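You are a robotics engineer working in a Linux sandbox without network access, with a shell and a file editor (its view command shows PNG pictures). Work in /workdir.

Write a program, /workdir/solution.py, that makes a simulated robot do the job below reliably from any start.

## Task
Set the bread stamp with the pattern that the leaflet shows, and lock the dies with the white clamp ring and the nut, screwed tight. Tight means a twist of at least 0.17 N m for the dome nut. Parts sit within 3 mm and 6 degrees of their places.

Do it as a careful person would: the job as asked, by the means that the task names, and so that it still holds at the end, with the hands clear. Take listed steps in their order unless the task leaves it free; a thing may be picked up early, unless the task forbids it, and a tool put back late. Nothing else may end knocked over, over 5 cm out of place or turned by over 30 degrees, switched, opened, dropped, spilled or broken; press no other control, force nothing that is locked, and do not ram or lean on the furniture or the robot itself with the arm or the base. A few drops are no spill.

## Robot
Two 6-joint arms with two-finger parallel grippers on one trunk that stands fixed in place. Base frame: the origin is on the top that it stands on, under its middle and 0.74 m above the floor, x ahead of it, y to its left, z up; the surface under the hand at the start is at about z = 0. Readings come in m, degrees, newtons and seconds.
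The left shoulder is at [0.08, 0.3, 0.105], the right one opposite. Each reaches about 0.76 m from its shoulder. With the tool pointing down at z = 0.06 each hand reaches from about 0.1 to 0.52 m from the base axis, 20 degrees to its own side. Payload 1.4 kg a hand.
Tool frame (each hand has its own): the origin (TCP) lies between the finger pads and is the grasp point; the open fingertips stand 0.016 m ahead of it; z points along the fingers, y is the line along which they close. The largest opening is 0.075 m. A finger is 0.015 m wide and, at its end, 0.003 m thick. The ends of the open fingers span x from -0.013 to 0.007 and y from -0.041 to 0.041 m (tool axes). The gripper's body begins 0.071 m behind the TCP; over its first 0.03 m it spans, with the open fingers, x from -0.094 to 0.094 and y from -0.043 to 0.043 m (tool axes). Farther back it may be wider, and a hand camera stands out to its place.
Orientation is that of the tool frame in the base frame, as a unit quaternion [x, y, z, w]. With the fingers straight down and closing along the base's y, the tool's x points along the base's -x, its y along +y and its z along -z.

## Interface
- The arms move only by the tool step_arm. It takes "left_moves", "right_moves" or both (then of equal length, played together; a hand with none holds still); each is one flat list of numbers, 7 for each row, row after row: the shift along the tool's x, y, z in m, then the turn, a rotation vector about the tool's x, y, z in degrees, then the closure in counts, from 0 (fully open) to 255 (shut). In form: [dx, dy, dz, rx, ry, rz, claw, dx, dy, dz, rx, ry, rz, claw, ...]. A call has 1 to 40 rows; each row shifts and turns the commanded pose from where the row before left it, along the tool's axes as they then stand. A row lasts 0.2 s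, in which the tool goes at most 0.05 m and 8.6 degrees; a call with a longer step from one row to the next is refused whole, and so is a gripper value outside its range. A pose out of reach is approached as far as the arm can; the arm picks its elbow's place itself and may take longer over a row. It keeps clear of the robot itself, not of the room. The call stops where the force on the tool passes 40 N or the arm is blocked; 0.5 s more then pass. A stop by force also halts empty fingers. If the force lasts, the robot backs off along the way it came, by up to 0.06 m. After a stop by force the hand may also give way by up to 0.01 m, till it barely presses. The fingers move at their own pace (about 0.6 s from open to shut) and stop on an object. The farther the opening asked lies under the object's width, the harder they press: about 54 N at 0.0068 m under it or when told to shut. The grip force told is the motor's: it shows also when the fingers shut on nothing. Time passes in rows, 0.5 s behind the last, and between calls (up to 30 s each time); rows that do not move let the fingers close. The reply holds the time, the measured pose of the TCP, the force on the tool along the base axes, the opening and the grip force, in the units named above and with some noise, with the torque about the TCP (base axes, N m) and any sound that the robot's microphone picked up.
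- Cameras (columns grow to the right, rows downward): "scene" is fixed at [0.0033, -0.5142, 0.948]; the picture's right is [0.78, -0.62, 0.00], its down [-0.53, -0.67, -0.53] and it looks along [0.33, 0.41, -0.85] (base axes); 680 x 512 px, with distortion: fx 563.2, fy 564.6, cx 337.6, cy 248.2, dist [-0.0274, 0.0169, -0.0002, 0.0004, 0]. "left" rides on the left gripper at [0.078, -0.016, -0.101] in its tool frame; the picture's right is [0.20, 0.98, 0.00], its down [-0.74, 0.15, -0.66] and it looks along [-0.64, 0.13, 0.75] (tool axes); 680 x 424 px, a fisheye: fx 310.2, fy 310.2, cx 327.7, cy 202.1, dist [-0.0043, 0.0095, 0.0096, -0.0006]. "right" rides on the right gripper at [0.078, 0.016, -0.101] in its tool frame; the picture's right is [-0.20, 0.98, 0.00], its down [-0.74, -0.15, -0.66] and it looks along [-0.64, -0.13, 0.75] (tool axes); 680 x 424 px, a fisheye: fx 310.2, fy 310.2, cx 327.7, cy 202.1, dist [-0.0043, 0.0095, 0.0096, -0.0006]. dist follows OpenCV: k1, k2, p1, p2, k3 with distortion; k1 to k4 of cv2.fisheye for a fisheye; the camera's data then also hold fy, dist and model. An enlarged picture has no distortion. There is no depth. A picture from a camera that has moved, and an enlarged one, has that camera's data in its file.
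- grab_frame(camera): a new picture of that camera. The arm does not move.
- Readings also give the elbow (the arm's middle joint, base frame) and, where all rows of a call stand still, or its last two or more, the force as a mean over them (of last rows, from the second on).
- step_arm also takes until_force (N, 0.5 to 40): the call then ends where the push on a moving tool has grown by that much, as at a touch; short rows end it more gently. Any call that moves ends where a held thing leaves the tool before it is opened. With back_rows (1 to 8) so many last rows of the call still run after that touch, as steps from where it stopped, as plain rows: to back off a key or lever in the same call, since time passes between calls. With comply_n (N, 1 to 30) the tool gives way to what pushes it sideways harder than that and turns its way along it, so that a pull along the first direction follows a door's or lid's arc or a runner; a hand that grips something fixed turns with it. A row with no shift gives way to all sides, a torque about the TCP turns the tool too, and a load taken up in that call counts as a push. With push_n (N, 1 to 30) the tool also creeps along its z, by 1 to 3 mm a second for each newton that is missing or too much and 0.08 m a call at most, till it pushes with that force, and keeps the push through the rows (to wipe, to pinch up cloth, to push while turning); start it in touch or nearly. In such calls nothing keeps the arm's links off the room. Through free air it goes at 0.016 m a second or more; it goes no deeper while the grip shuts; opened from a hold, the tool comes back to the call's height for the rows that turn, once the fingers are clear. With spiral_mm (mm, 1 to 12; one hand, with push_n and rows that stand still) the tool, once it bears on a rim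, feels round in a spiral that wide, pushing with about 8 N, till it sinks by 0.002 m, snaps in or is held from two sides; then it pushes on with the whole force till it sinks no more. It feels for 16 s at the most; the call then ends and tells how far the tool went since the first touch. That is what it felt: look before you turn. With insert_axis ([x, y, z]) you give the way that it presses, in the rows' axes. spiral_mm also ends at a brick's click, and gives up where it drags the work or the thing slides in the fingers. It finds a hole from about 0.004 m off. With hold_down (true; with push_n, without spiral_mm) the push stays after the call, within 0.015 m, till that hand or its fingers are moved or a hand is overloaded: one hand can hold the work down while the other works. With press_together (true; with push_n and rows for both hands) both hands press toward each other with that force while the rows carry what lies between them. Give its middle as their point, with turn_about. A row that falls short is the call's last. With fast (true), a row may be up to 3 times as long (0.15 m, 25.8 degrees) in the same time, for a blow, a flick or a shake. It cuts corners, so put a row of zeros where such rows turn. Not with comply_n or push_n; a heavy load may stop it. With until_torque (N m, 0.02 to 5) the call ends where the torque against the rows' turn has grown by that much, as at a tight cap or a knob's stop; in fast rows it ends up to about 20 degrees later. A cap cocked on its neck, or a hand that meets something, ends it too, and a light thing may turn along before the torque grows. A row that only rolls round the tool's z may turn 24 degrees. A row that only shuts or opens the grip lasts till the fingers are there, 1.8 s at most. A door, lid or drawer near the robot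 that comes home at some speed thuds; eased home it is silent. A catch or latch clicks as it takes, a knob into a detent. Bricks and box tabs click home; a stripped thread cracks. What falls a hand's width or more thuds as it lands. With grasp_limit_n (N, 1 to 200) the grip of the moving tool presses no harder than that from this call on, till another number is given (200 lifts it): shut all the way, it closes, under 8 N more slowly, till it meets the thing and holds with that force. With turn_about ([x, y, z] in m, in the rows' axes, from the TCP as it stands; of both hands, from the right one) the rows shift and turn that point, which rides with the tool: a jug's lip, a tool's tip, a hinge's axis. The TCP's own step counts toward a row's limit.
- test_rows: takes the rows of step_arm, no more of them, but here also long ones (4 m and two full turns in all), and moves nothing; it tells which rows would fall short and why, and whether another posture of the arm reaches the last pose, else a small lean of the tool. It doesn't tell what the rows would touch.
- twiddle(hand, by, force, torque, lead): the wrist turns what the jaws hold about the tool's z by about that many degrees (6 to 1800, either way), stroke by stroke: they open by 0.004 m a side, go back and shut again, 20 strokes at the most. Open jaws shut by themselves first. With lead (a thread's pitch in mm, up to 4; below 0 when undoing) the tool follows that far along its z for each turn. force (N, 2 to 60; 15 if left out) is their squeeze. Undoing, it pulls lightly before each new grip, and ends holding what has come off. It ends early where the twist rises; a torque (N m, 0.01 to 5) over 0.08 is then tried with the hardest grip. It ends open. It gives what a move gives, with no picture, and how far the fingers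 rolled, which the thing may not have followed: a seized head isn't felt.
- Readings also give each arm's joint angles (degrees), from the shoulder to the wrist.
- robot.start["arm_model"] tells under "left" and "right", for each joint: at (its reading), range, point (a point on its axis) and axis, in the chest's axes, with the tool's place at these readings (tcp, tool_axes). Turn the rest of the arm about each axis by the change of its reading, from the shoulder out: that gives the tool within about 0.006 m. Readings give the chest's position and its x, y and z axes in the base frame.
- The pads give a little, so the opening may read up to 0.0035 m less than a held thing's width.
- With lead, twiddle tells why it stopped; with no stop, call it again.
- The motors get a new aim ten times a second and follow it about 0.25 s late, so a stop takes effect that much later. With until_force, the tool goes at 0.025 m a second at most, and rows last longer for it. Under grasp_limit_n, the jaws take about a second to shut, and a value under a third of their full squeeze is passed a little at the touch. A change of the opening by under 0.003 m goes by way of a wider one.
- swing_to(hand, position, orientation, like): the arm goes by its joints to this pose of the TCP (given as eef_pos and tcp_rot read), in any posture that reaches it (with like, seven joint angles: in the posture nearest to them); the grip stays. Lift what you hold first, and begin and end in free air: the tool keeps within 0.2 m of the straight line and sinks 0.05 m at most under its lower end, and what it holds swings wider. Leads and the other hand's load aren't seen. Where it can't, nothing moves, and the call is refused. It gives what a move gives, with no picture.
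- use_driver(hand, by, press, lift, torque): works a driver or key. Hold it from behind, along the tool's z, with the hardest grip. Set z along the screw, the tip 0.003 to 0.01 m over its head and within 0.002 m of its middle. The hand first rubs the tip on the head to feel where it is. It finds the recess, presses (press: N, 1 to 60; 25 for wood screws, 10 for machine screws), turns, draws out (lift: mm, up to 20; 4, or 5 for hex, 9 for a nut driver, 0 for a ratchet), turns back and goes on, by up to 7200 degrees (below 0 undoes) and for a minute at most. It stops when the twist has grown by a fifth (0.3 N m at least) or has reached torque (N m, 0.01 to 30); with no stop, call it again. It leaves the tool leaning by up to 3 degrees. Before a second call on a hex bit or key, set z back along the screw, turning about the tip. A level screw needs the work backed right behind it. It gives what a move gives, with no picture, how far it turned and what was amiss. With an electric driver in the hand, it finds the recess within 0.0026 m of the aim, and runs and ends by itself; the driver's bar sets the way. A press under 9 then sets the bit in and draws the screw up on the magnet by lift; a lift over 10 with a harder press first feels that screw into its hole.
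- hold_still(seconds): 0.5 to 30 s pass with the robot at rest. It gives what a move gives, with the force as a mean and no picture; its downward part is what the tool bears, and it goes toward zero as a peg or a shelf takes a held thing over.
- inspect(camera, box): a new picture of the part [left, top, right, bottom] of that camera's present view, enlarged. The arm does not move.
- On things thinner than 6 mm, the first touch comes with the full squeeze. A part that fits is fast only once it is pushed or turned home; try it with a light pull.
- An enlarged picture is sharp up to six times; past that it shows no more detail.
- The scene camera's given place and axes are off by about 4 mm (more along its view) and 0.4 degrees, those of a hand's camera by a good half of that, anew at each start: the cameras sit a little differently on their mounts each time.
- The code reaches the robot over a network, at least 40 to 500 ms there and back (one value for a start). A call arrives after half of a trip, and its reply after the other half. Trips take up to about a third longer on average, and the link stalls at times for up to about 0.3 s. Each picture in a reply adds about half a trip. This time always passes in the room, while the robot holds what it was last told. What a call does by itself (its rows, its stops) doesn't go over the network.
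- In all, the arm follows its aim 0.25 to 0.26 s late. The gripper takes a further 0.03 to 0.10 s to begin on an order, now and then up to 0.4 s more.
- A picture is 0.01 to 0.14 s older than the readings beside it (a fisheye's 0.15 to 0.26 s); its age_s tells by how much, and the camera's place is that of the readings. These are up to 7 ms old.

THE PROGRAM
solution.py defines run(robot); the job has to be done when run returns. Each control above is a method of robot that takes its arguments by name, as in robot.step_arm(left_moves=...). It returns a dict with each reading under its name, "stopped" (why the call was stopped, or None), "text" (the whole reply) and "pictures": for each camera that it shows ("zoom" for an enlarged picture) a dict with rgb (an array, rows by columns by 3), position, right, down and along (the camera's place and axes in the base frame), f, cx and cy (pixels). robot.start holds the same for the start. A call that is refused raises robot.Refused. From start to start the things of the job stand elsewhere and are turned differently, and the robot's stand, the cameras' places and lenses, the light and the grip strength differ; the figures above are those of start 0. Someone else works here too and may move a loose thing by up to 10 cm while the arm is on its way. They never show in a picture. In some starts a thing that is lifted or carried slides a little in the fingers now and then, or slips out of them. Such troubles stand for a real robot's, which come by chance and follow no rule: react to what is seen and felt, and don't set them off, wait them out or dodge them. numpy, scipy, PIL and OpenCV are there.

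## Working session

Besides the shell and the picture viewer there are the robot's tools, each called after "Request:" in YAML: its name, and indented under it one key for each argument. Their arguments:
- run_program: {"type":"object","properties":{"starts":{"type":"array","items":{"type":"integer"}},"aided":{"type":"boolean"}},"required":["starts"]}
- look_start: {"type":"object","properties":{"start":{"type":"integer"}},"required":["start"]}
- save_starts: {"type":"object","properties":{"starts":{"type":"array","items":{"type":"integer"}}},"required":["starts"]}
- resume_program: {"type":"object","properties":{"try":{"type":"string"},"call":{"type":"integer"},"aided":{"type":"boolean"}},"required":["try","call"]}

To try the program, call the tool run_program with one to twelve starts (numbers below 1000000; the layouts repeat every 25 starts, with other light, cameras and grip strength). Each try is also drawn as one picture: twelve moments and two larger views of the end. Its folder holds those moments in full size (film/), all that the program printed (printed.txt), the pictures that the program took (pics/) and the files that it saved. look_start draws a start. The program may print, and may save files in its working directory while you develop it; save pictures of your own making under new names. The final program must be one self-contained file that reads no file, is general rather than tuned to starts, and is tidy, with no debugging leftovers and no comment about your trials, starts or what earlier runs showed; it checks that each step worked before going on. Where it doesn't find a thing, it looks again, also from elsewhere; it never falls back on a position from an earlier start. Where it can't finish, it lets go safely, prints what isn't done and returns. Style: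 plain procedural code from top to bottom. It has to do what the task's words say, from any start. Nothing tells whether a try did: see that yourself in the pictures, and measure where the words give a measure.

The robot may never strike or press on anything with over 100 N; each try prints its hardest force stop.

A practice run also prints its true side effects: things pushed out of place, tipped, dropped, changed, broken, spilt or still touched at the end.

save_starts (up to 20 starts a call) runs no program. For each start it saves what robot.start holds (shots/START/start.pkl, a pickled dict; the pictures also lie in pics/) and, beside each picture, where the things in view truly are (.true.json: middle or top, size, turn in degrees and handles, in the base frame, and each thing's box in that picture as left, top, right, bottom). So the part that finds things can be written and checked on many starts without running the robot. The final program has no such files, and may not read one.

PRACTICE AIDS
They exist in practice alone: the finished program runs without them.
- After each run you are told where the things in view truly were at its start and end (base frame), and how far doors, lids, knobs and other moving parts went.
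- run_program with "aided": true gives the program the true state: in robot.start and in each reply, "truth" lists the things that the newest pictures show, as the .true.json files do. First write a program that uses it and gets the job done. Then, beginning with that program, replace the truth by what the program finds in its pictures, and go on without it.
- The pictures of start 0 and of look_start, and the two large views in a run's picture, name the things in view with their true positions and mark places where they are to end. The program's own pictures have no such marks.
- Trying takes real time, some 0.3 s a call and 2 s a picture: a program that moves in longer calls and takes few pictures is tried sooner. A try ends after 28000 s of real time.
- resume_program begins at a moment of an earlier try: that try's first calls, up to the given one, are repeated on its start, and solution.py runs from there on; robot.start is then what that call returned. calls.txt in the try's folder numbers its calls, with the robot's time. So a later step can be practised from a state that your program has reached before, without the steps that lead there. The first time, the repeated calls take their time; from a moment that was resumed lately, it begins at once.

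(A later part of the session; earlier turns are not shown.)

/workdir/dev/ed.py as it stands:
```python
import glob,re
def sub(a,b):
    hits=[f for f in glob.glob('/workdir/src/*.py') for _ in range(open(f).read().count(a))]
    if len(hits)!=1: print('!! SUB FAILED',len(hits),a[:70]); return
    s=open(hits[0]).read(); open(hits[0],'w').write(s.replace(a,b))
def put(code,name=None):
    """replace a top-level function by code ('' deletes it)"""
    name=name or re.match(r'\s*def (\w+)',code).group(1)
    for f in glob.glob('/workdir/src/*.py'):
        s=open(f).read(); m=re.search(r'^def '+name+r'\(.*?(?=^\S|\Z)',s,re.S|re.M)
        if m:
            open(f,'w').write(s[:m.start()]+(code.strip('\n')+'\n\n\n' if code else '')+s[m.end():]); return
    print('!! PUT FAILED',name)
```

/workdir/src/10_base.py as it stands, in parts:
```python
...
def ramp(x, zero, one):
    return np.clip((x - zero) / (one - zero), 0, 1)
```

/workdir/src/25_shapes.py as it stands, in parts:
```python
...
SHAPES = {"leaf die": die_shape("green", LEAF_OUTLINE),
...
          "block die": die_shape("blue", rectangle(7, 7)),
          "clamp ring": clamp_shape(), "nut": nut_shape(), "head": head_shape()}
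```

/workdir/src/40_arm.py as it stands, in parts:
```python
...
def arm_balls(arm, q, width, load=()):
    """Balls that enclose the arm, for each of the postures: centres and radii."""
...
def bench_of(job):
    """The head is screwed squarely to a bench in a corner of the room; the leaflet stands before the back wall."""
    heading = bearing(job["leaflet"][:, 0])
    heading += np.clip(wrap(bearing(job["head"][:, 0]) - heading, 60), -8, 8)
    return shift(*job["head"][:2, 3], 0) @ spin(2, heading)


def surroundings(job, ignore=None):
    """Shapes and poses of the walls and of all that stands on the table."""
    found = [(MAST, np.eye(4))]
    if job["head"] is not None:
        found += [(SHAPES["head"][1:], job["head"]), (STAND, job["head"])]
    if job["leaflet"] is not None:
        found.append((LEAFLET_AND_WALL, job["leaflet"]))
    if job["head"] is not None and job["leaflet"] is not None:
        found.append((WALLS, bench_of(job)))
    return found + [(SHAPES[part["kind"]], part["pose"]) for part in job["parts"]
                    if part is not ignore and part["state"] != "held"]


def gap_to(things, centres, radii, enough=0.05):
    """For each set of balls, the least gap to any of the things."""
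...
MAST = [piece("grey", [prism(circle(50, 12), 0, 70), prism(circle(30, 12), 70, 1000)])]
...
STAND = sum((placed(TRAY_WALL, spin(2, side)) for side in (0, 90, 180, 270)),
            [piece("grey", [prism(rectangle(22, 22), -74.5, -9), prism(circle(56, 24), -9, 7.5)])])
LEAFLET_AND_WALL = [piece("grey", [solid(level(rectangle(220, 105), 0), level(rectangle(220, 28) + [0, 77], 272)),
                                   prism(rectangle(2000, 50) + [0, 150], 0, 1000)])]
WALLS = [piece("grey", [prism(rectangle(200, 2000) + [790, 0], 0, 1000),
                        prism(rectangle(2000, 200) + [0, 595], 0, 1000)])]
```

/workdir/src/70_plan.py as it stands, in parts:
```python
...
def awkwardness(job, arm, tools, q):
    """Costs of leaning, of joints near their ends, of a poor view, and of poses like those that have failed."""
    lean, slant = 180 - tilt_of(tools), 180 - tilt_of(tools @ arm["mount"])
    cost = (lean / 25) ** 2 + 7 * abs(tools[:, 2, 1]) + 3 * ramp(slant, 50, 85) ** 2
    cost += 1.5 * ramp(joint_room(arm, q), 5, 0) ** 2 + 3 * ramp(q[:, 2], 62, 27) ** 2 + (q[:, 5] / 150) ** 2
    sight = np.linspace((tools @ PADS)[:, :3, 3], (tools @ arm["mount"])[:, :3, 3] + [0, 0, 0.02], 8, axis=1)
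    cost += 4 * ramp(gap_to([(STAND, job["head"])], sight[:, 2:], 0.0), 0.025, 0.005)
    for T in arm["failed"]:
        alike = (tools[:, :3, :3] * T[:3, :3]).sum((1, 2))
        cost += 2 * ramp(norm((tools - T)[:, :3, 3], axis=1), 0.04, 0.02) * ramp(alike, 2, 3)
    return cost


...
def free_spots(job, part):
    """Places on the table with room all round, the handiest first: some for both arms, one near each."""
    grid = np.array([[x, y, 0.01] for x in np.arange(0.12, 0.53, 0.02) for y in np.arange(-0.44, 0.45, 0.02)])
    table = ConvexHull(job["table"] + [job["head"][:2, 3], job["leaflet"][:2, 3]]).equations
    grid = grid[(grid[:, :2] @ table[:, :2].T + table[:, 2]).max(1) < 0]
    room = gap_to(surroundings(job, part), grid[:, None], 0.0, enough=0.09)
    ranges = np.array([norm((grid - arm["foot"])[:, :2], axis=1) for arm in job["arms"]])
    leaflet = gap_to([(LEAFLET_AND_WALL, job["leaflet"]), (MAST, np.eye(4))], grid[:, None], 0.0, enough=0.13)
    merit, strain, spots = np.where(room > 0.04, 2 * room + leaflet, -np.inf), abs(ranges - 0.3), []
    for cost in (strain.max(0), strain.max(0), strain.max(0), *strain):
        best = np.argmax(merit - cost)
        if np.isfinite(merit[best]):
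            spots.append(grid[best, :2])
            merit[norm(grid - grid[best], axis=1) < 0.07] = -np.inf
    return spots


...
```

```bash
cd /workdir/dev && cat > e.py <<'EOF'
from ed import *
sub('''    """Costs of leaning, of joints near their ends, of a poor view, and of poses like those that have failed."""''',
    '''    """Costs of leaning, joints near their ends, a poor view, a tight spot, and poses like those that have failed."""''')
sub('''    for T in arm["failed"]:
        alike''', '''    cost += 2 * ramp(gap_to(tall_things(job), *arm_balls(arm, q, 0.03), enough=0.02), 0.02, 0)
    for T in arm["failed"]:
        alike''')
sub('''    leaflet = gap_to([(LEAFLET_AND_WALL, job["leaflet"]), (MAST, np.eye(4))], grid[:, None], 0.0, enough=0.13)
    merit, strain, spots = np.where(room > 0.04, 2 * room + leaflet, -np.inf), abs(ranges - 0.3), []''',
'''    headroom = gap_to(tall_things(job), grid[:, None], 0.0, enough=0.13)
    merit, strain, spots = np.where(room > 0.04, 2 * room + headroom, -np.inf), abs(ranges - 0.3), []''')
sub('''def surroundings(job, ignore=None):
    """Shapes and poses of the walls and of all that stands on the table."""
    found = [(MAST, np.eye(4))]
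    if job["head"] is not None:
        found += [(SHAPES["head"][1:], job["head"]), (STAND, job["head"])]
    if job["leaflet"] is not None:
        found.append((LEAFLET_AND_WALL, job["leaflet"]))
    if job["head"] is not None and job["leaflet"] is not None:
        found.append((WALLS, bench_of(job)))
''', '''def tall_things(job):
    found = [(MAST, np.eye(4))]
    if job["leaflet"] is not None:
        found.append((LEAFLET_AND_WALL, job["leaflet"]))
    if job["head"] is not None and job["leaflet"] is not None:
        found.append((WALLS, bench_of(job)))
    return found


def surroundings(job, ignore=None):
    """Shapes and poses of the walls and of all that stands on the table."""
    found = tall_things(job)
    if job["head"] is not None:
        found += [(SHAPES["head"][1:], job["head"]), (STAND, job["head"])]
''')
EOF
cat lib.py | head -30; (timeout 570 python p1.py 2 > p1_before.txt 2>&1 &) ; sleep 8; python e.py; timeout 560 python p1.py 2 > p1_after.txt 2>&1; paste -d'\n' p1_before.txt p1_after.txt
```

```text
import glob,os,json,pickle,time,sys
def trace(*a,**k): pass
trace_fit=trace_move=trace_truth=trace
for f in sorted(glob.glob('/workdir/src/*.py')): exec(compile(open(f).read(),f,'exec'))
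np.set_printoptions(precision=1,suppress=True,linewidth=200)
def truth(s):
    T={}
    for s2 in (s%25,s%25+25):
        for c in ['scene','right','left']:
            if s2<40:
                for t in json.load(open(f'/workdir/shots/{s2}/pics/000_{c}.true.json'))['things']: T[(t['name'],tuple(t['centre']))]=t
    return list(T.values())
def dev_arm(start,name):
    p=start['pictures'][name]; grey=grey_of(p); lens=make_view(p,grey)
    read=pose(Rotation.from_quat(start[name+'_tcp_rot']).as_matrix(),start[name+'_eef_pos']); foot=np.array([.06,.3 if name=='left' else -.3,.105])
    q=solve(foot,read); M=inv(read)@lens['pose']
    return dict(name=name,foot=foot,lens=lens,grey=grey,told_mounts=[M],mount=M,error=np.zeros(9),sightings=[],home=q,q=q,aim=q,width=FULL_WIDTH,asked_width=FULL_WIDTH,highest=HIGHEST.copy(),held=None,grip=None,failed=[])
def true_job(s):
    st=pickle.load(open(f'/workdir/shots/{s}/start.pkl','rb'))
    job=dict(arms=[dev_arm(st,n) for n in('left','right')],parts=[],start=st)
    for t in truth(s):
        P=shift(*t['centre'][:2],0)@spin(2,t['yaw'])
        if 'head' in t['name']: job['head']=P@shift(0,0,HEAD_HEIGHT)
        elif 'leaflet' in t['name']: job['leaflet']=P
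        else: job['parts'].append(dict(kind=t['name'].replace('dome ',''),pose=P@shift(.0044*('die' in t['name']),0,0),state='loose',failed=[]))
    job['table']=[p['pose'][:2,3] for p in job['parts']]+[a['foot'][:2] for a in job['arms']]+[job['leaflet'][:2,3]]
    return job
def stream(path):
    f=open(path,'rb'); C=[]
    while True:
0 10 [50, 50] R5 R25R5 R10 L10R5 R10 R30 L0R10 R10 | ('r', 157.5, 10) 33

1 10 [50, 13] R5 L10 R0 L35 R5 R15 L15 R5 | ('r', 180.0, 5) 11

2 10 [50, 50] R0 R15 R5 R5 R10 L15R5 L0R10 R10 | ('r', 157.5, 10) 28

3 10 [50, 50] R0 L10R0 R0 L0R0 R0 R15 R10 R5 | ('r', 180.0, 0) 22

4 10 [50, 50] R0 L15 R0 R0 R0 L0R0 R0 R0 | ('r', 180.0, 0) 19

5 10 [3, 50] R20 L20 R25 R10 R25 L0R10 R10 R54R15 | ('r', 120.0, 20) 44

6 10 [50, 45] R0 R0 R0 R10 R0 R5 R0 R5 | ('r', 180.0, 0) 7

7 10 [0, 50] L5 L55L0 L0 R15 L0 L5 L5 L40L5 | ('l', 180.0, 0) 27

8 10 [10, 50] R20 L20 L0R20 R10 L25 R15 R20 R20 | ('r', 120.0, 20) 43

9 10 [8, 50] R15 R20 R25 L5R10 R20 L0R10 L0R10 R15 | ('r', 120.0, 20) 26

10 10 [1, 50] R0 R10 R5 L10 R5 R0 L10 R5 | ('r', 180.0, 0) 6

11 10 [50, 50] R0 L15 R0 R10 R0 L0R0 L0R0 R0 | ('r', 180.0, 0) 27

12 10 [50, 50] R0 R5 L0R5 L15 R10 L20 R5 R5 | ('r', 180.0, 5) 16

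13 10 [28, 50] L0 R20 L0 R5 L0 L0 L0 R15 | ('l', 180.0, 0) 15

14 10 [50, 50] R0 L15 R5 R0 R10 R0 R15 R5 | ('r', 180.0, 5) 13

15 10 [50, 50] R5 R10 R5 L40R5 R5 L25R5 L0R10 R10 | ('r', 157.5, 10) 24

16 10 [50, 50] R10 L15 R20 R20L15 R20 L10 L20 R15 | ('r', 120.0, 20) 26

17 10 [24, 50] R5 L15 R10 R0 L15 R15 R5 R10 | ('r', 180.0, 5) 17

18 10 [50, 50] R5 R10 R15 L20 R10 L0R5 L0R10 R15 | ('r', 135.0, 15) 18

19 10 [50, 50] R10 R20 R20 L15 L20 R10 L15 R15 | ('r', 120.0, 20) 14

20 10 [50, 50] R5 R20 R20 L15 R20 L20 L15 R15 | ('r', 120.0, 20) 16

21 10 [50, 4] R0 L35 R5 L20 R5 L10 L25 R10 | ('r', 180.0, 5) 26

22 10 [50, 50] R5 R10 R15 L20 R15 L0R5 L0R10 R15 | ('r', 135.0, 15) 20

23 10 [50, 50] R0 R0 R0 R0 R0 L15 R0 R5 | ('r', 180.0, 0) 7

24 10 [50, 50] R0 R0 R0 R20 R5 R0 L0R5 R5 | ('r', 180.0, 0) 13

[  4.2 -54.1] [76.2 39.5]
```

```bash
cd /workdir/dev && cat p1_after.txt; (nohup python -u p1.py 2 > p1_after.txt 2>&1 &) ; sleep 1; cat ../src/10_base.py ../src/20_shape_tools.py ../src/25_shapes.py ../src/30_fit.py
```

```text
import cv2
import numpy as np
from scipy.optimize import least_squares
from scipy.spatial import ConvexHull
from scipy.spatial.distance import cdist
from scipy.spatial.transform import Rotation

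MM = 0.001
UP = np.array([0, 0, 1.0])
inv = np.linalg.inv
norm = np.linalg.norm


# ---------------------------------------------------------------- poses (4 x 4 matrices, angles in degrees)

def pose(rotation=np.eye(3), position=(0, 0, 0)):
    T = np.eye(4)
    T[:3, :3], T[:3, 3] = rotation, position
    return T


def shift(x, y, z):
    return pose(position=(x, y, z))


def turn(x, y, z):
    return pose(cv2.Rodrigues(np.radians([float(x), float(y), float(z)]))[0])


def spin(axis, degrees):
    """Turns about x, y or z (axis 0, 1 or 2), one for each of the angles."""
    T = np.zeros(np.shape(degrees) + (4, 4)) + np.eye(4)
    i, j, a = (axis + 1) % 3, (axis + 2) % 3, np.radians(degrees)
    T[..., i, i], T[..., j, j], T[..., j, i], T[..., i, j] = np.cos(a), np.cos(a), np.sin(a), -np.sin(a)
    return T


def turn_of(T):
    return Rotation.from_matrix(T[..., :3, :3]).as_rotvec(degrees=True)


def turn_onto(a, b):
    """The shortest turn that takes direction a to direction b."""
    axis = np.cross(a, b)
    return turn(*axis / (norm(axis) + 1e-12) * np.degrees(np.arctan2(norm(axis), np.dot(a, b))))


def apply(T, points):
    return np.asarray(points, float) @ T[:3, :3].T + T[:3, 3]


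def unit(v):
    return v / (norm(v, axis=-1, keepdims=True) + 1e-12)


def wrap(angle, period=360):
    return (angle + period / 2) % period - period / 2


def bearing(v):
    return np.degrees(np.arctan2(v[1], v[0]))


def tilt_of(T):
    return np.degrees(np.arccos(np.clip(T[..., 2, 2], -1, 1)))


def ramp(x, zero, one):
    return np.clip((x - zero) / (one - zero), 0, 1)


# ---------------------------------------------------------------- shapes of the things (given in mm)

def circle(radius, count, inner=None, x=0):
    """A regular polygon; with inner, every second corner lies at that radius."""
    a = np.arange(count) * 2 * np.pi / count
    r = np.where(np.arange(count) % 2, inner or radius, radius)
    return np.c_[x + r * np.cos(a), r * np.sin(a)]


def rectangle(x, y):
    return np.array([[x, y], [-x, y], [-x, -y], [x, -y]], float)


def level(outline, z):
    return np.c_[outline, np.full(len(outline), z)] * MM


def loop(points):
    return np.stack([points, np.roll(points, -1, 0)], 1)


def solid(low, high, slack=0.15):
    """A body between two outlines. It hides what lies behind its hull, less the slack."""
    planes = np.unique(np.round(ConvexHull(np.r_[low, high]).equations, 6), axis=0)
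    planes[:, 3] += np.where(abs(planes[:, 2]) > 0.99, 0.1, slack) * MM
    return dict(low=low, high=high, planes=planes)


def prism(outline, bottom, top, slack=0.15):
    return solid(level(outline, bottom), level(outline, top), slack)


def piece(colour, solids, edges=(), domes=()):
    """A shape is a list of such pieces. A dome is given as the map that makes it out of a ball of radius 1."""
    return dict(colour=colour, solids=solids, edges=np.concatenate([np.zeros((0, 2, 3)), *edges]), domes=domes)


def placed(shape, T):
    """The same shape, given in another frame."""
    back = inv(T)
    return [dict(part, edges=apply(T, part["edges"]), domes=[T @ dome for dome in part["domes"]],
                 solids=[dict(low=apply(T, body["low"]), high=apply(T, body["high"]), planes=body["planes"] @ back)
                         for body in part["solids"]]) for part in shape]


def die_shape(colour, boss, slack=0.15, holes=()):
    """A wedge with a raised motif. The origin lies under the motif; x points away from the wedge's tip."""
    a = np.radians(np.linspace(-27.77, 27.77, 7))
    wedge = np.r_[[[12.03, -4.62]], 49.65 * np.c_[np.cos(a), np.sin(a)], [[12.03, 4.62]]] - [35.15, 0]
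    outlines = [(wedge, 0), (wedge, 8.37), (boss, 8.89), (boss, 19.46), *((hole, 18.69) for hole in holes)]
    return [piece(colour, [prism(wedge, 0, 8.37), prism(boss, 8.37, 19.46, slack)],
                  [loop(level(*outline)) for outline in outlines])]


def sunk(shape):
    """The shape without the edges of its underside, which a pocket hides."""
    return [dict(part, edges=part["edges"][part["edges"][:, 0, 2] > 0]) for part in shape]


def head_shape():
    """The origin lies on the stud's axis, level with the pockets' floor; x points through a pocket."""
    circles = [(56, 72, 8), (56, 72, -8.91), (51.6, 72, 8), (10.29, 24, 8.53)]
    rib = MM * np.array([[[13, 0, 5.36], [46, 0, 5.36]], [[15, 1.56, 3.94], [44, 1.56, 3.94]],
                         [[15, -1.56, 3.94], [44, -1.56, 3.94]]])
    edges = [loop(level(circle(radius, count), z)) for radius, count, z in circles]
    edges += [apply(spin(2, 30 + 60 * k), rib) for k in range(6)]
    return [piece("brown", [prism(circle(56, 72), -8.91, 0), prism(circle(11.58, 24), 0, 7.3)], edges),
            piece("steel", [prism(circle(2.98, 24), 8.53, 28.63)], [loop(level(circle(2.09, 12), STUD_TOP / MM))])]


def clamp_shape():
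    rim = circle(20.18, 32, 19.4)
    return [piece("white", [prism(rim[::2], 0, 8.98, 0.6)],
                  [loop(level(rim, 0)), loop(level(rim, 8.98)), loop(level(circle(4.28, 16), 9.58))])]


def nut_shape():
    knurl, collar = circle(12, 40, 11.27), circle(7.9, 24)
    outlines = [(knurl, 4.5), (knurl, 15.43), (collar, 0.5), (circle(3.15, 24), 0.9)]
    dome = shift(0, 0, 15.43 * MM) @ pose(np.diag([11.05, 11.05, 4.9]) * MM)
    return [piece("brass", [prism(knurl[::2], 4.5, 15.43, 0.7), prism(collar, 0.9, 4.5, 0.5)],
                  [loop(level(*outline)) for outline in outlines], [dome])]


def finger_shape(width):
    """Both fingers, in the tool's frame."""
    sections = [MM * np.array([[front, inner, z], [front, outer, z], [back, outer_back, z], [back, inner, z]])
                for z, front, back, inner, outer, outer_back in FINGER_SECTIONS]
    shape = []
    for side in (1, -1):
        tip, middle, root = ((section + [0, width / 2, 0]) * [1, side, 1] for section in sections)
        shape.append(piece("grey", [solid(tip, middle), solid(middle, root)], [loop(tip)]))
    return shape


HEAD_HEIGHT = 74.5 * MM
STUD_TOP = 29.53 * MM
MOTIF_RADIUS = 35.4 * MM
FINGER_SECTIONS = [(16, 6, -6.25, 0, 2.83, 2.5), (-10, 5.92, -28.3, 0.67, 7.46, 6), (-50, 9, -64.4, 3.2, 27.6, 20)]
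LEAF_OUTLINE = np.sign(circle(1, 16)) * abs(circle(1, 16)) ** [1, 1.44] * [12.02, 7]
SHAPES = {"leaf die": die_shape("green", LEAF_OUTLINE),
          "sun die": die_shape("yellow", circle(10.35, 16, 7.85), slack=2),
          "ring die": die_shape("red", circle(9.56, 32), holes=[circle(5.48, 24)]),
          "block die": die_shape("blue", rectangle(7, 7)),
          "clamp ring": clamp_shape(), "nut": nut_shape(), "head": head_shape()}


# ---------------------------------------------------------------- fitting a shape to a picture

HUES = {"red": (-15, 13), "brown": (17, 33), "yellow": (36, 66), "brass": (33, 62), "green": (78, 140),
        "blue": (195, 240)}


def make_view(picture, grey):
    """A picture with its colour cast taken out, and the camera's pose as reported."""
    raw = cv2.GaussianBlur(picture["rgb"].astype(np.float32), (0, 0), 0.7)
    burnt = ramp(raw.min(2, keepdims=True), 200, 250)
    rgb = (raw / (grey + burnt * (1 - grey))).astype(np.float32)
    axes = np.array([picture["right"], picture["down"], picture["along"]]).T
    return dict(picture, rgb=rgb, hsv=cv2.cvtColor(cv2.GaussianBlur(rgb, (0, 0), 0.7) / 255, cv2.COLOR_RGB2HSV),
                pose=pose(Rotation.from_matrix(axes).as_matrix(), picture["position"]))


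def project(view, points):
    """Pixels of points that are given in the camera's frame."""
    x, y, z = np.moveaxis(np.asarray(points, float), -1, 0)
    k = view.get("dist", (0, 0, 0, 0))
    if view.get("model") == "fisheye":
        r = np.hypot(x, y) + 1e-12
        a = np.minimum(np.arctan2(r, z), 1.5)
        scale = a * (1 + k[0] * a ** 2 + k[1] * a ** 4 + k[2] * a ** 6 + k[3] * a ** 8) / r
    else:
        z = np.maximum(z, 1e-3)
        r2 = np.minimum((x * x + y * y) / (z * z), 3)
        scale = (1 + k[0] * r2 + k[1] * r2 * r2) / z
    return np.stack([view["cx"] + view["f"] * x * scale, view["cy"] + view.get("fy", view["f"]) * y * scale], -1)


def in_picture(view, pixels, border=3):
    return ((pixels >= border) & (pixels < np.array(view["rgb"].shape[1::-1]) - border - 1)).all(-1)


def sample(image, pixels):
    pixels = np.clip(pixels, -1e4, 1e4).astype(np.float32)
    return cv2.remap(image, pixels[..., 0], pixels[..., 1], cv2.INTER_LINEAR, borderMode=cv2.BORDER_REPLICATE)


def likeness(view, colour):
    """How much each pixel looks like that colour, from 0 to 1."""
    if colour not in view:
        hue, saturation, value = np.moveaxis(view["hsv"], -1, 0)
        if colour in HUES:
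            low, high = HUES[colour]
            like = ramp(abs(wrap(hue - (low + high) / 2)) - (high - low) / 2, 3, -1)
            like = like * ramp(saturation, 0.12, 0.24) * ramp(value, 0.04, 0.1)
        else:
            like = ramp(saturation, 0.36, 0.22)
            if colour == "white":
                like = like * ramp(value, 0.2, 0.95)
        view[colour] = like.astype(np.float32)
    return view[colour]


def hidden(points, shape, T, grow=0.0):
    """Which points (camera frame) lie behind the shape that stands at T."""
    back = inv(T)
    local = apply(back, points)
    rays, lengths = unit(back[:3, 3] - local), norm(points, axis=1, keepdims=True)
    result = np.zeros(len(points), bool)
    for body in (body for part in shape for body in part["solids"]):
        normals, offsets = body["planes"][:, :3], body["planes"][:, 3] - grow
        slope = rays @ normals.T + 1e-12
        cut = -(local @ normals.T + offsets) / slope
        result |= np.where(slope > 0, cut, lengths).min(1) > np.where(slope < 0, cut, 0).max(1).clip(0.2 * MM)
    for dome in (inv(dome) for part in shape for dome in part["domes"]):
        starts, ways = apply(dome, local), unit(rays @ dome[:3, :3].T)
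        result |= norm(starts - (starts * ways).sum(1, keepdims=True).clip(None, 0) * ways, axis=1) < 0.98
    return result


def dome_outline(dome, eye):
    return apply(dome @ turn_onto(UP, unit(apply(inv(dome), eye))), level(circle(1 / MM, 32), 0))


def silhouette(view, shape, T, scale=1.0):
    mask = np.zeros([int(n * scale) for n in view["rgb"].shape[:2]], np.uint8)
    bodies = [[body["low"], body["high"]] for part in shape for body in part["solids"]]
    for ends in bodies + [[dome_outline(dome, inv(T)[:3, 3])] * 2 for part in shape for dome in part["domes"]]:
        pixels = (project(view, apply(T, ends)) + 0.5) * scale - 0.5
        low, high = np.round(np.clip(pixels, -4000, 4000) * 8).astype(np.int32)
        for face in [low, high, *np.stack([low, high, np.roll(high, 1, 0), np.roll(low, 1, 0)], 1)]:
            cv2.fillPoly(mask, [face], 1, shift=3)
    return mask


def edge_points(view, shape, T, blockers, spacing):
    """Points on the visible edges (shape frame), the edges' directions, and which piece each belongs to."""
    eye = inv(T)[:3, 3]
    segments, owner = [], []
    for index, part in enumerate(shape):
        found = [part["edges"], *(loop(dome_outline(dome, eye)) for dome in part["domes"])]
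        for body in part["solids"]:
            low, high = body["low"], body["high"]
            facing = (np.cross(np.roll(low, -1, 0) - low, high - low) * (eye - low)).sum(1) > 0
            found.append(np.stack([low, high], 1)[facing != np.roll(facing, 1)])
        segments.append(np.concatenate(found))
        owner.append(np.full(len(segments[-1]), index))
    segments, owner = np.concatenate(segments), np.concatenate(owner)
    ends = project(view, apply(T, segments))
    run = np.r_[0, np.cumsum(norm(ends[:, 1] - ends[:, 0], axis=1).clip(1e-3, 2000))]
    index, share = np.divmod(np.interp(np.arange(spacing / 2, run[-1], spacing), run, np.arange(len(run))), 1)
    index = index.astype(int)
    along = segments[index, 1] - segments[index, 0]
    points = segments[index, 0] + along * share[:, None]
    seen = apply(T, points)
    keep = in_picture(view, project(view, seen)) & ~hidden(seen, shape, T)
    if "open" in view and len(seen):
        keep &= sample(view["open"], project(view, seen)[None])[0] > 0.5
    for other, place, grow in blockers:
        keep &= ~hidden(seen, other, place, grow)
    return points[keep], unit(along[keep]), owner[index][keep]


def edge_matches(view, shape, T, points, along, owner, reach):
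    """Across each edge point: the normal, and the offsets and weights of the picture's four likeliest edges."""
    pixels = project(view, apply(T, points))
    tangent = unit(project(view, apply(T, points + along * 1e-4)) - pixels)
    normal = np.c_[tangent[:, 1], -tangent[:, 0]]
    steps = np.arange(-reach - 4, reach + 5.0)
    line = pixels[:, None] + normal[:, None] * steps[:, None]
    profile = sum(sample(view["rgb"], line + k * tangent[:, None]) for k in (-1.5, 0, 1.5)) / 3
    change = norm(profile[:, 2:] - profile[:, :-2], axis=2) / (profile[:, 1:-1].mean(2) + 60)
    before, middle, after = change[:, 2:-4], change[:, 3:-3], change[:, 4:-2]
    weight = np.sqrt(ramp(middle, 0.025, 0.2)) * (middle >= before) * (middle > after)
    for index, part in enumerate(shape):
        mine = owner == index
        if part["colour"] in HUES and mine.any():
            like = sample(likeness(view, part["colour"]), line[mine])
            maybe = np.maximum(like, ramp(profile[mine].max(2), 215, 250)).clip(0.3 if part["domes"] else 0.1)
            covered = sample(silhouette(view, [part], T), line[mine][:, [reach + 1, reach + 7]]) > 0
            for side, cut in enumerate((slice(1, -7), slice(7, -1))):
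                weight[mine] *= np.where(covered[:, side, None], maybe[:, cut], 1 - 0.6 * like[:, cut])
    weight *= in_picture(view, line[:, 4:-4])
    offset = steps[4:-4] + 0.5 * (before - after) / np.minimum(before - 2 * middle + after, -1e-6)
    best = np.argsort(-weight, axis=1)[:, :4]
    return normal, np.take_along_axis(offset, best, 1), np.take_along_axis(weight, best, 1)


def fit(view, shape, T, blockers=(), spread=(0.01, 3.0), reaches=(24, 12, 5, 3)):
    """Refine the pose T (camera frame) on the picture's edges.

    spread tells how far T may be off (m, degrees). Returns the pose and the share of its edges that were found.
    """
    first, random, share = T, np.random.default_rng(0), 0.0
    scale = np.repeat([spread[0], np.radians(spread[1])], 3)
    for reach in reaches:
        points, along, owner = edge_points(view, shape, T, blockers, 9 if reach > 6 else 4)
        if len(points) < 20:
            return T, 0.0
        normal, offset, weight = edge_matches(view, shape, T, points, along, owner, reach)
        seen = apply(T, points)
        pull = view["f"] / seen[:, 2:] * np.c_[normal, -(normal * seen[:, :2]).sum(1) / seen[:, 2]]
        J = np.c_[pull, np.cross(seen - T[:3, 3], pull)] * scale
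        prior = np.r_[first[:3, 3] - T[:3, 3], np.radians(turn_of(first @ inv(T)))] / scale
        x = np.zeros((40 if reach > 6 else 1, 6))
        scatter = np.linalg.cholesky(inv(J.T @ J / len(J) / (0.25 * reach) ** 2 + np.eye(6)))
        x[1:] = random.normal(size=(len(x) - 1, 6)) @ scatter.T
        for width in np.geomspace(0.3 * reach + 0.6, 0.06 * reach + 0.9, 8):
            miss = offset - (x @ J.T)[:, :, None]
            trust = weight / (1 + (miss / width) ** 2) ** 2
            pick = trust.argmax(2)[:, :, None]
            trust, miss = (np.take_along_axis(a, pick, 2)[:, :, 0] for a in (trust, miss))
            stiff = 8 * width ** 2
            system = (trust[:, None] * J.T) @ J + stiff * np.eye(6)
            x += np.linalg.solve(system, ((trust * miss) @ J + stiff * (prior - x))[:, :, None])[:, :, 0]
        best = np.argmax(trust.sum(1) - 0.5 * ((x - prior) ** 2).sum(1))
        step, share = x[best] * scale, np.mean(ramp(trust[best], 0, 0.25))
        T = pose(turn(*np.degrees(step[3:]))[:3, :3] @ T[:3, :3], T[:3, 3] + step[:3])
    return T, share


def align(view, shape, guesses, blockers, reach):
    """Slide each guessed pose across the picture, by up to reach (m), onto the shape's colour. Best first."""
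    scale = 0.25
    free = np.ones_like(silhouette(view, [], None, scale), np.float32)
    for other, place, _ in blockers:
        free[silhouette(view, other, place, scale) > 0] = 0
    like = cv2.resize(likeness(view, shape[0]["colour"]), free.shape[::-1], interpolation=cv2.INTER_AREA)
    pad = int(np.clip(reach * view["f"] * scale / max(guesses[0][2, 3], 0.05), 2, 120))
    like, free = np.pad(like * free, pad), np.pad(free, pad)
    results = []
    for T in guesses:
        inside = silhouette(view, shape, T, scale).astype(np.float32)
        band = cv2.dilate(inside, np.ones((3, 3)), iterations=2 + int(0.06 * np.sqrt(inside.sum()))) - inside
        means = [(cv2.matchTemplate(like, m, cv2.TM_CCORR) + rest * 0.15 * m.sum())
                 / (cv2.matchTemplate(free, m, cv2.TM_CCORR) + 0.15 * m.sum() + 1)
                 for m, rest in ((inside, 0), (band, 0.5))]
        _, score, _, at = cv2.minMaxLoc(means[0] - means[1])
        moved = T[:3, 3] + np.r_[np.array(at) - pad, 0] * T[2, 3] / (view["f"] * scale)
        results.append((score, pose(T[:3, :3], unit(moved) * norm(T[:3, 3]))))
    return [T for _, T in sorted(results, key=lambda result: -result[0])]
```

```bash
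cd /workdir && sed -n 70,125p src/50_motion.py; cat src/55_look.py
```

```text
def glide(job, arm, goal, pace=0.01, **options):
    """A short move straight to the goal."""
    goal = np.where(goal == arm["q"], eased(arm), goal + FRICTION * np.clip((goal - arm["q"]) / 0.3, -1, 1))
    return drive(job, arm, paced(arm, [arm["aim"], goal], pace) + [goal], **options)


def travel(job, arm, goal):
    """Go round whatever is in the way. False if there is no way, or the arm did not get there."""
    way = find_way(job, arm, goal)
    if way is None or not drive(job, arm, paced(arm, [arm["aim"], *way[1:]], 0.035)):
        trace("travel failed", way is None)
        return False
    set_aim(job, arm, goal)
    return abs(arm["q"] - goal).max() < 4


def park(job, arm):
    return abs(arm["q"] - PARKED).max() < 4 or travel(job, arm, PARKED)


def make_room_for(job, arm):
    for other in job["arms"]:
        if other is not arm:
            park(job, other)


def lift(job, arm, height):
    return glide(job, arm, raised(arm, arm["q"], height))


def nudge(job, arm, height):
    """Move the arm's aim up or down by a little, to make up for what the shoulder's friction has left undone."""
    return drive(job, arm, [raised(arm, arm["aim"], height)] * 2)


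def sink_to(job, arm, height):
    """Lower the pads to that height over the table."""
    lift(job, arm, height - (tool_at(arm, arm["q"]) @ PADS)[2, 3])
    for _ in range(2):
        left = height - (tool_at(arm, arm["q"]) @ PADS)[2, 3]
        if abs(left) > 1.4 * MM:
            nudge(job, arm, np.clip(0.85 * left, -3 * MM, 5 * MM))


def set_fingers(job, arm, width, **options):
    return drive(job, arm, [arm["aim"]], width, **options)


def is_empty(arm):
    return arm["width"] < 4 * MM


def offset(T, goal):
    """How far the goal lies from T: x, y, z in mm and the turn about the vertical in degrees."""
# ---------------------------------------------------------------- looking

PERIOD = {"clamp ring": 22.5, "nut": 18}  # degrees after which a round part looks the same
FOUND = 0.5  # the share of a shape's edges that a picture has to show
HEAD_TRUST = [0.8, 0.8, 1, 1.5, 1.5, 1]  # the weights of a sighting of the head, per mm and per degree
MIDDLE = np.array([0, 0, 8 * MM])


def grey_of(picture):
    """The camera's colour cast, from the picture's greyer pixels."""
    rgb = picture["rgb"].reshape(-1, 3)[::7] + 1.0
    tints = (rgb / rgb.mean(1, keepdims=True))[rgb.max(1) < 245]
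    evenness = tints.min(1) / tints.max(1)
    return np.median(tints[evenness >= min(0.72, np.percentile(evenness, 70))], 0)


def around(centre, radius):
    return centre + radius * np.r_[np.eye(3), -np.eye(3)]


def eye_of(camera):
    return camera["pose"] if camera["name"] == "scene" else tool_at(camera, camera["q"]) @ camera["mount"]


def look(job, camera, points=None):
    """A whole picture, or an enlarged one of the points as far as they lie in view. An arm stands for its camera."""
    name, lens, box = camera["name"], camera["lens"], np.zeros((2, 2))
    if points is not None:
        pixels = project(lens, apply(inv(eye_of(camera)), points))
        box = np.array([pixels.min(0) - 6, pixels.max(0) + 6]).clip(0, np.array(lens["rgb"].shape[1::-1]) - 1)
    if (box[1] - box[0]).min() > 16:
        picture = job["robot"].inspect(camera=name, box=box.astype(int).ravel().tolist())["pictures"]["zoom"]
    else:
        picture = job["robot"].grab_frame(camera=name)["pictures"][name]
    view = make_view(picture, camera["grey"])
    if name != "scene":
        camera["told_mounts"].append(inv(links(camera["foot"], camera["q"])[3]) @ view["pose"])
        camera["q"] = solve(camera["foot"], view["pose"] @ inv(np.mean(camera["told_mounts"][1:], 0)))
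    return dict(view, pose=eye_of(camera))


def fingers_in_view(camera):
    return [] if camera["name"] == "scene" else [(finger_shape(camera["width"]), inv(camera["mount"]), 1.2 * MM)]


def shape_of(part):
    return sunk(SHAPES[part["kind"]]) if part["state"] == "set" and part["kind"] not in PERIOD else SHAPES[part["kind"]]


def blockers_near(job, camera, place, ignore=None):
    """What may hide a part at that place: the fingers, the head and the parts next to it."""
    things = [(SHAPES["head"], job["head"])]
    things += [(SHAPES[part["kind"]], part["pose"]) for part in job["parts"]
               if part is not ignore and part["state"] != "held" and norm(part["pose"][:3, 3] - place) < 0.08]
    return fingers_in_view(camera) + [(shape, inv(eye_of(camera)) @ T, 0.0) for shape, T in things]


def near_and_far(T, ratio, count):
    """Poses on the same line of sight as T (camera frame), nearer and farther by up to that ratio."""
    return [pose(T[:3, :3], T[:3, 3] * stretch) for stretch in np.geomspace(1 / ratio, ratio, count)]


def best_fit(view, shape, guesses, blockers, good=0.85, **options):
    best = guesses[0], 0.0
    for guess in guesses:
        best = max(best, fit(view, shape, guess, blockers, **options), key=lambda result: result[1])
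        if best[1] > good:
            break
    return best


def find_fingers(job, arm):
    """Measure how the camera sits on the hand, by the outline of the open fingers. Returns the share found, too."""
    view = look(job, arm, apply(tool_at(arm, arm["q"]), around([0, 0, -0.005], 0.05)))
    T, share = fit(view, finger_shape(arm["width"]), inv(arm["told_mounts"][-1]), (), (3 * MM, 0.2))
    trace_fit("fingers", view, finger_shape(arm["width"]), T, (), share, (arm["told_mounts"][-1] @ T)[:3, 3] / MM)
    return inv(T), share


def note_sighting(arm, seen, place, weight):
    """Use a thing's pose in the camera's frame to learn the arm's error."""
    others = [old for old in arm["sightings"]
              if abs(old[0] - arm["q"]).max() > 4 or norm((old[2] - place)[:3, 3]) > 0.02]
    arm["sightings"] = others + [(arm["q"], seen, place, weight)]
    calibrate(arm)


def see_head(job, arm, learn=True):
    """The head's pose as this hand sees it, or None."""
    view = look(job, arm, apply(job["head"], level(circle(60, 12), 5)))
    blockers, guess = fingers_in_view(arm), inv(view["pose"]) @ job["head"]
    if arm["held"] is not None:
        blockers.append((SHAPES[arm["held"]["kind"]], inv(arm["mount"]) @ arm["grip"], 1 * MM))
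    on_head = [(shape_of(part), inv(job["head"]) @ part["pose"]) for part in job["parts"] if part["state"] == "set"]
    whole, shape = sum((placed(*thing) for thing in on_head), SHAPES["head"]), SHAPES["head"]
    T, share = fit(view, whole, guess, blockers, (0.005, 1.5))
    if share < 0.7:
        slid = align(view, shape, [guess], blockers, 0.015)[0]
        T, share = best_fit(view, whole, [T] + [slid @ spin(2, a) for a in (0, -6, 6)], blockers)
    blockers += [(other, T @ place, 0.5 * MM) for other, place in on_head]
    T, share = fit(view, shape, T, blockers, (0.003, 0.5), (5, 3))
    trace_fit("head", view, shape, T, blockers, share, offset(job["head"], view["pose"] @ T), tilt_of(view["pose"] @ T))
    if share < FOUND:
        return None
    if learn:
        note_sighting(arm, T, job["head"], HEAD_TRUST)
    return eye_of(arm) @ T


def resting_poses(kind):
    """The ways in which the part can lie on a level surface, upright first."""
    if kind in PERIOD:
        ways = [(0, tilt) for tilt in ((0, 180, 90, 42) if kind == "nut" else (0, 90))]
    else:
        ways = [(0, 0), (0, 180), (180, 140)] + [(side, tilt) for side in (0, 120, -120) for tilt in (90, 116)]
    turns = [spin(1, tilt) @ spin(2, -side) @ shift(*-MIDDLE) for side, tilt in ways]
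    return [on_table(kind, T) for T in turns]


def on_table(kind, T):
    return shift(0, 0, -lowest(kind, T)) @ T


def lowest(kind, T):
    return apply(T, hull_of(kind))[:, 2].min()


def grounded(eye, kind, T):
    """The pose T, slid along the line of sight till the part rests on the table."""
    ray = apply(T, MIDDLE) - eye[:3, 3]
    return shift(*ray * -lowest(kind, T) / ray[2]) @ T


def over_tray(job, T):
    return abs(apply(inv(job["head"]) @ T, MIDDLE)[:2]).max() < 0.07


def hull_of(kind):
    points = corners(SHAPES[kind])
    if kind == "nut":
        points = np.r_[points, level(circle(7, 12), 0), level(circle(9.4, 12), 18), level(circle(4, 12), 20)]
    return points[ConvexHull(points).vertices]


def recognise(job, view, kind, place, blockers, reach, known=()):
    """The pose (camera frame) and share of a part that rests near the place, however it lies there."""
    shape, back, ways = SHAPES[kind], inv(view["pose"]), resting_poses(kind)
    known = [back @ T for T in known]
    headings = np.arange(0, PERIOD[kind], PERIOD[kind] / 3) if kind in PERIOD else np.arange(0, 360, 12)
    guesses = align(view, shape, back @ shift(*place) @ spin(2, headings) @ ways[0], blockers, reach)
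    T, share = best_fit(view, shape, known + guesses[:5], blockers)
    fits = [(T, share)]
    if 0.15 < share < 0.62:
        resized = [other for first in [T] + known for other in near_and_far(first, 1.12, 3)]
        moved = [shift(*aside, 0) @ T for aside in circle(7, 4) * MM]
        fits.append(best_fit(view, shape, align(view, shape, resized, blockers, reach) + moved, blockers))
    if kind in job["fallen"] and (fits[-1][1] < 0.85 or kind == "nut"):
        for way in ways:
            guesses = align(view, shape, back @ shift(*place) @ spin(2, np.arange(0, 360, 15)) @ way, blockers, reach)
            fits.append(best_fit(view, shape, guesses[:3], blockers, spread=(0.01, 8)))
    T, share = max(fits, key=lambda found: (found[1] - 0.25) * len(edge_points(view, shape, found[0], blockers, 6)[0]))
    if known and kind in PERIOD:
        turned = bearing((inv(known[0]) @ T)[:, 0])
        T = T @ spin(2, wrap(turned, PERIOD[kind]) - turned)
    return T, share


def see_part(job, arm, part, reach):
    """Measure a part that lies within reach (m) of where it was last seen. False if it is not there."""
    kind, middle = part["kind"], apply(part["pose"], MIDDLE)
    view = look(job, arm, around(middle, abs(hull_of(kind)).max() + reach))
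    blockers = blockers_near(job, arm, middle, part)
    T, share = recognise(job, view, kind, (*middle[:2], lowest(kind, part["pose"])), blockers, reach, [part["pose"]])
    seen = view["pose"] @ T
    trace_fit(kind, view, SHAPES[kind], T, blockers, share, offset(part["pose"], seen), tilt_of(seen), lowest(kind, seen) / MM)
    as_expected = norm(offset(part["pose"], seen)) < 8
    if share < FOUND - 0.08 * as_expected:
        return False
    trust, upright = 0.4 if kind == "nut" else 1, tilt_of(seen) < 6 and not over_tray(job, seen)
    if abs(lowest(kind, seen)) < 4.5 * MM and not over_tray(job, seen):
        if upright:
            note_sighting(arm, T, shift(*seen[:2, 3], 0) @ spin(2, bearing(seen[:, 0])), [0, 0, trust, trust, trust, 0])
        else:
            note_sighting(arm, T, on_table(kind, seen), [0, 0, 0.4, 0, 0, 0])
    part["pose"] = eye_of(arm) @ T
    if upright:
        part["pose"] = shift(*apply(part["pose"], MIDDLE) - MIDDLE) @ spin(2, bearing(part["pose"][:, 0]))
    elif tilt_of(seen) > 20 and lowest(kind, part["pose"]) < 0:
        part["pose"] = grounded(eye_of(arm), kind, part["pose"])
    return True


def see_held(job, arm):
    """Measure how the part sits between the fingers; if it is not as it was, with a wider view. False if not seen."""
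    if is_empty(arm):
        return False
    kind, shape = arm["held"]["kind"], SHAPES[arm["held"]["kind"]]
    middle, size = apply(held_pose(arm), MIDDLE), abs(hull_of(kind)).max()
    view, blockers, back = look(job, arm, around(middle, size + 0.008)), fingers_in_view(arm), inv(arm["mount"])
    guesses = list(back @ arm["grip"] @ spin(2, np.array([0, -1, 1]) * PERIOD.get(kind, 24) / 3))
    T, share = fit(view, shape, guesses[0], blockers, (0.002, 1.5), (8, 5, 3))
    slipped = [back @ PADS @ spin(1, pitch) @ inv(PADS) @ arm["grip"] @ spin(2, heading)
               for pitch in (0, -12, 12, -25, 25, -40, 40) for heading in (0, -7, 7, -15, 15, -25, 25, -40, 40)]
    for enough, reach, spread in ((0.78, 0, (0.003, 3)), (0.72, 0.01, (0.005, 6)), (0.56, 0.025, (0.008, 12))):
        if share > enough:
            break
        if reach > 0.01:
            view = look(job, arm, around(middle, size + reach))
        if reach:
            guesses = [T] + align(view, shape, slipped, blockers, reach)[:8]
        other, other_share = best_fit(view, shape, guesses, blockers, good=0.8, spread=spread)
        if other_share > share + 0.1 * ramp(norm(turn_of(other @ inv(T))), 5, 20):
            T, share = other, other_share
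    trace_fit("held " + kind, view, shape, T, blockers, share, (arm["mount"] @ T - arm["grip"])[:3, 3] / MM, turn_of(arm["mount"] @ T @ inv(arm["grip"])))
    if share < FOUND:
        return False
    before, now = apply(back @ arm["grip"], MIDDLE), apply(T, MIDDLE)
    farther, slid = norm(now) - norm(before), norm(np.cross(before, unit(now))) > 0.85 * MM
    if slid or share - 0.03 * farther / MM > arm["grip_share"]:
        arm.update(grip=arm["mount"] @ T, grip_share=share)
    else:  # glare and shade eat into an outline, so the clearest picture so far tells the distance
        arm["grip"] = arm["mount"] @ shift(*-farther * unit(now)) @ T
    return True


def see_on_head(job, arm, part):
    """The head's pose and the part's pose in the head's frame, as this hand sees them; None for what is not seen."""
    head = see_head(job, arm)
    if head is None:
        return None, None
    kind, expected = part["kind"], head @ inv(job["head"]) @ part["pose"]
    view = look(job, arm, around(apply(expected, MIDDLE), abs(hull_of(kind)).max() + 0.008))
    blockers = blockers_near(job, arm, expected[:3, 3], part)
    guesses = inv(view["pose"]) @ expected @ spin(2, np.array([0, -1, 1]) * PERIOD.get(kind, 9) / 3)
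    T, share = best_fit(view, shape_of(part), guesses, blockers, spread=(0.002, 2))
    seen = inv(head) @ view["pose"] @ T
    trace_fit("set " + kind, view, shape_of(part), T, blockers, share, offset(inv(head) @ expected, seen), tilt_of(seen))
    return head, seen if share > FOUND else None


def go_and_face(job, arm, target, distance, facing=UP, avoid=()):
    """Bring the hand's camera to a clear view of the target, from about that distance and side.

    avoid lists postures that were tried before. False if the arm finds no such place.
    """
    make_room_for(job, arm)
    random, count = np.random.default_rng(len(avoid)), 2500
    lean, sway, roll, stretch = random.uniform([-30, -45, -90, 1], [100, 45, 90, 2], (count, 4)).T
    ray = unit(np.array([0.02, 0, 0.016]) - arm["mount"][:3, 3])
    tools = spin(2, bearing(target - arm["foot"])) @ spin(1, -lean) @ spin(0, sway) @ spin(2, roll) @ spin(1, 180)
    sight = tools[:, :3, :3] @ ray
    tools[:, :3, 3] = target - sight * (distance * stretch)[:, None] - tools[:, :3, :3] @ arm["mount"][:3, 3]
    q = joints_for(arm, tools)
    cost = 4 * (sight @ facing) + 2 * stretch + abs(q - arm["q"]).sum(1) / 300
    cost += sum(3 * ramp(abs(q - old).max(1), 70, 0) for old in avoid)
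    best = [i for i in np.argsort(cost) if joint_room(arm, q[i]) > 2][:400]
    if not best:
        return False
    if arm["asked_width"] < FULL_WIDTH:
        set_fingers(job, arm, FULL_WIDTH)
    clear = np.array(best)[clearance(job, arm, q[best], FULL_WIDTH) > (0.025 if arm["sightings"] else 0.049)]
    return any(travel(job, arm, q[i]) for i in clear[:3])
```

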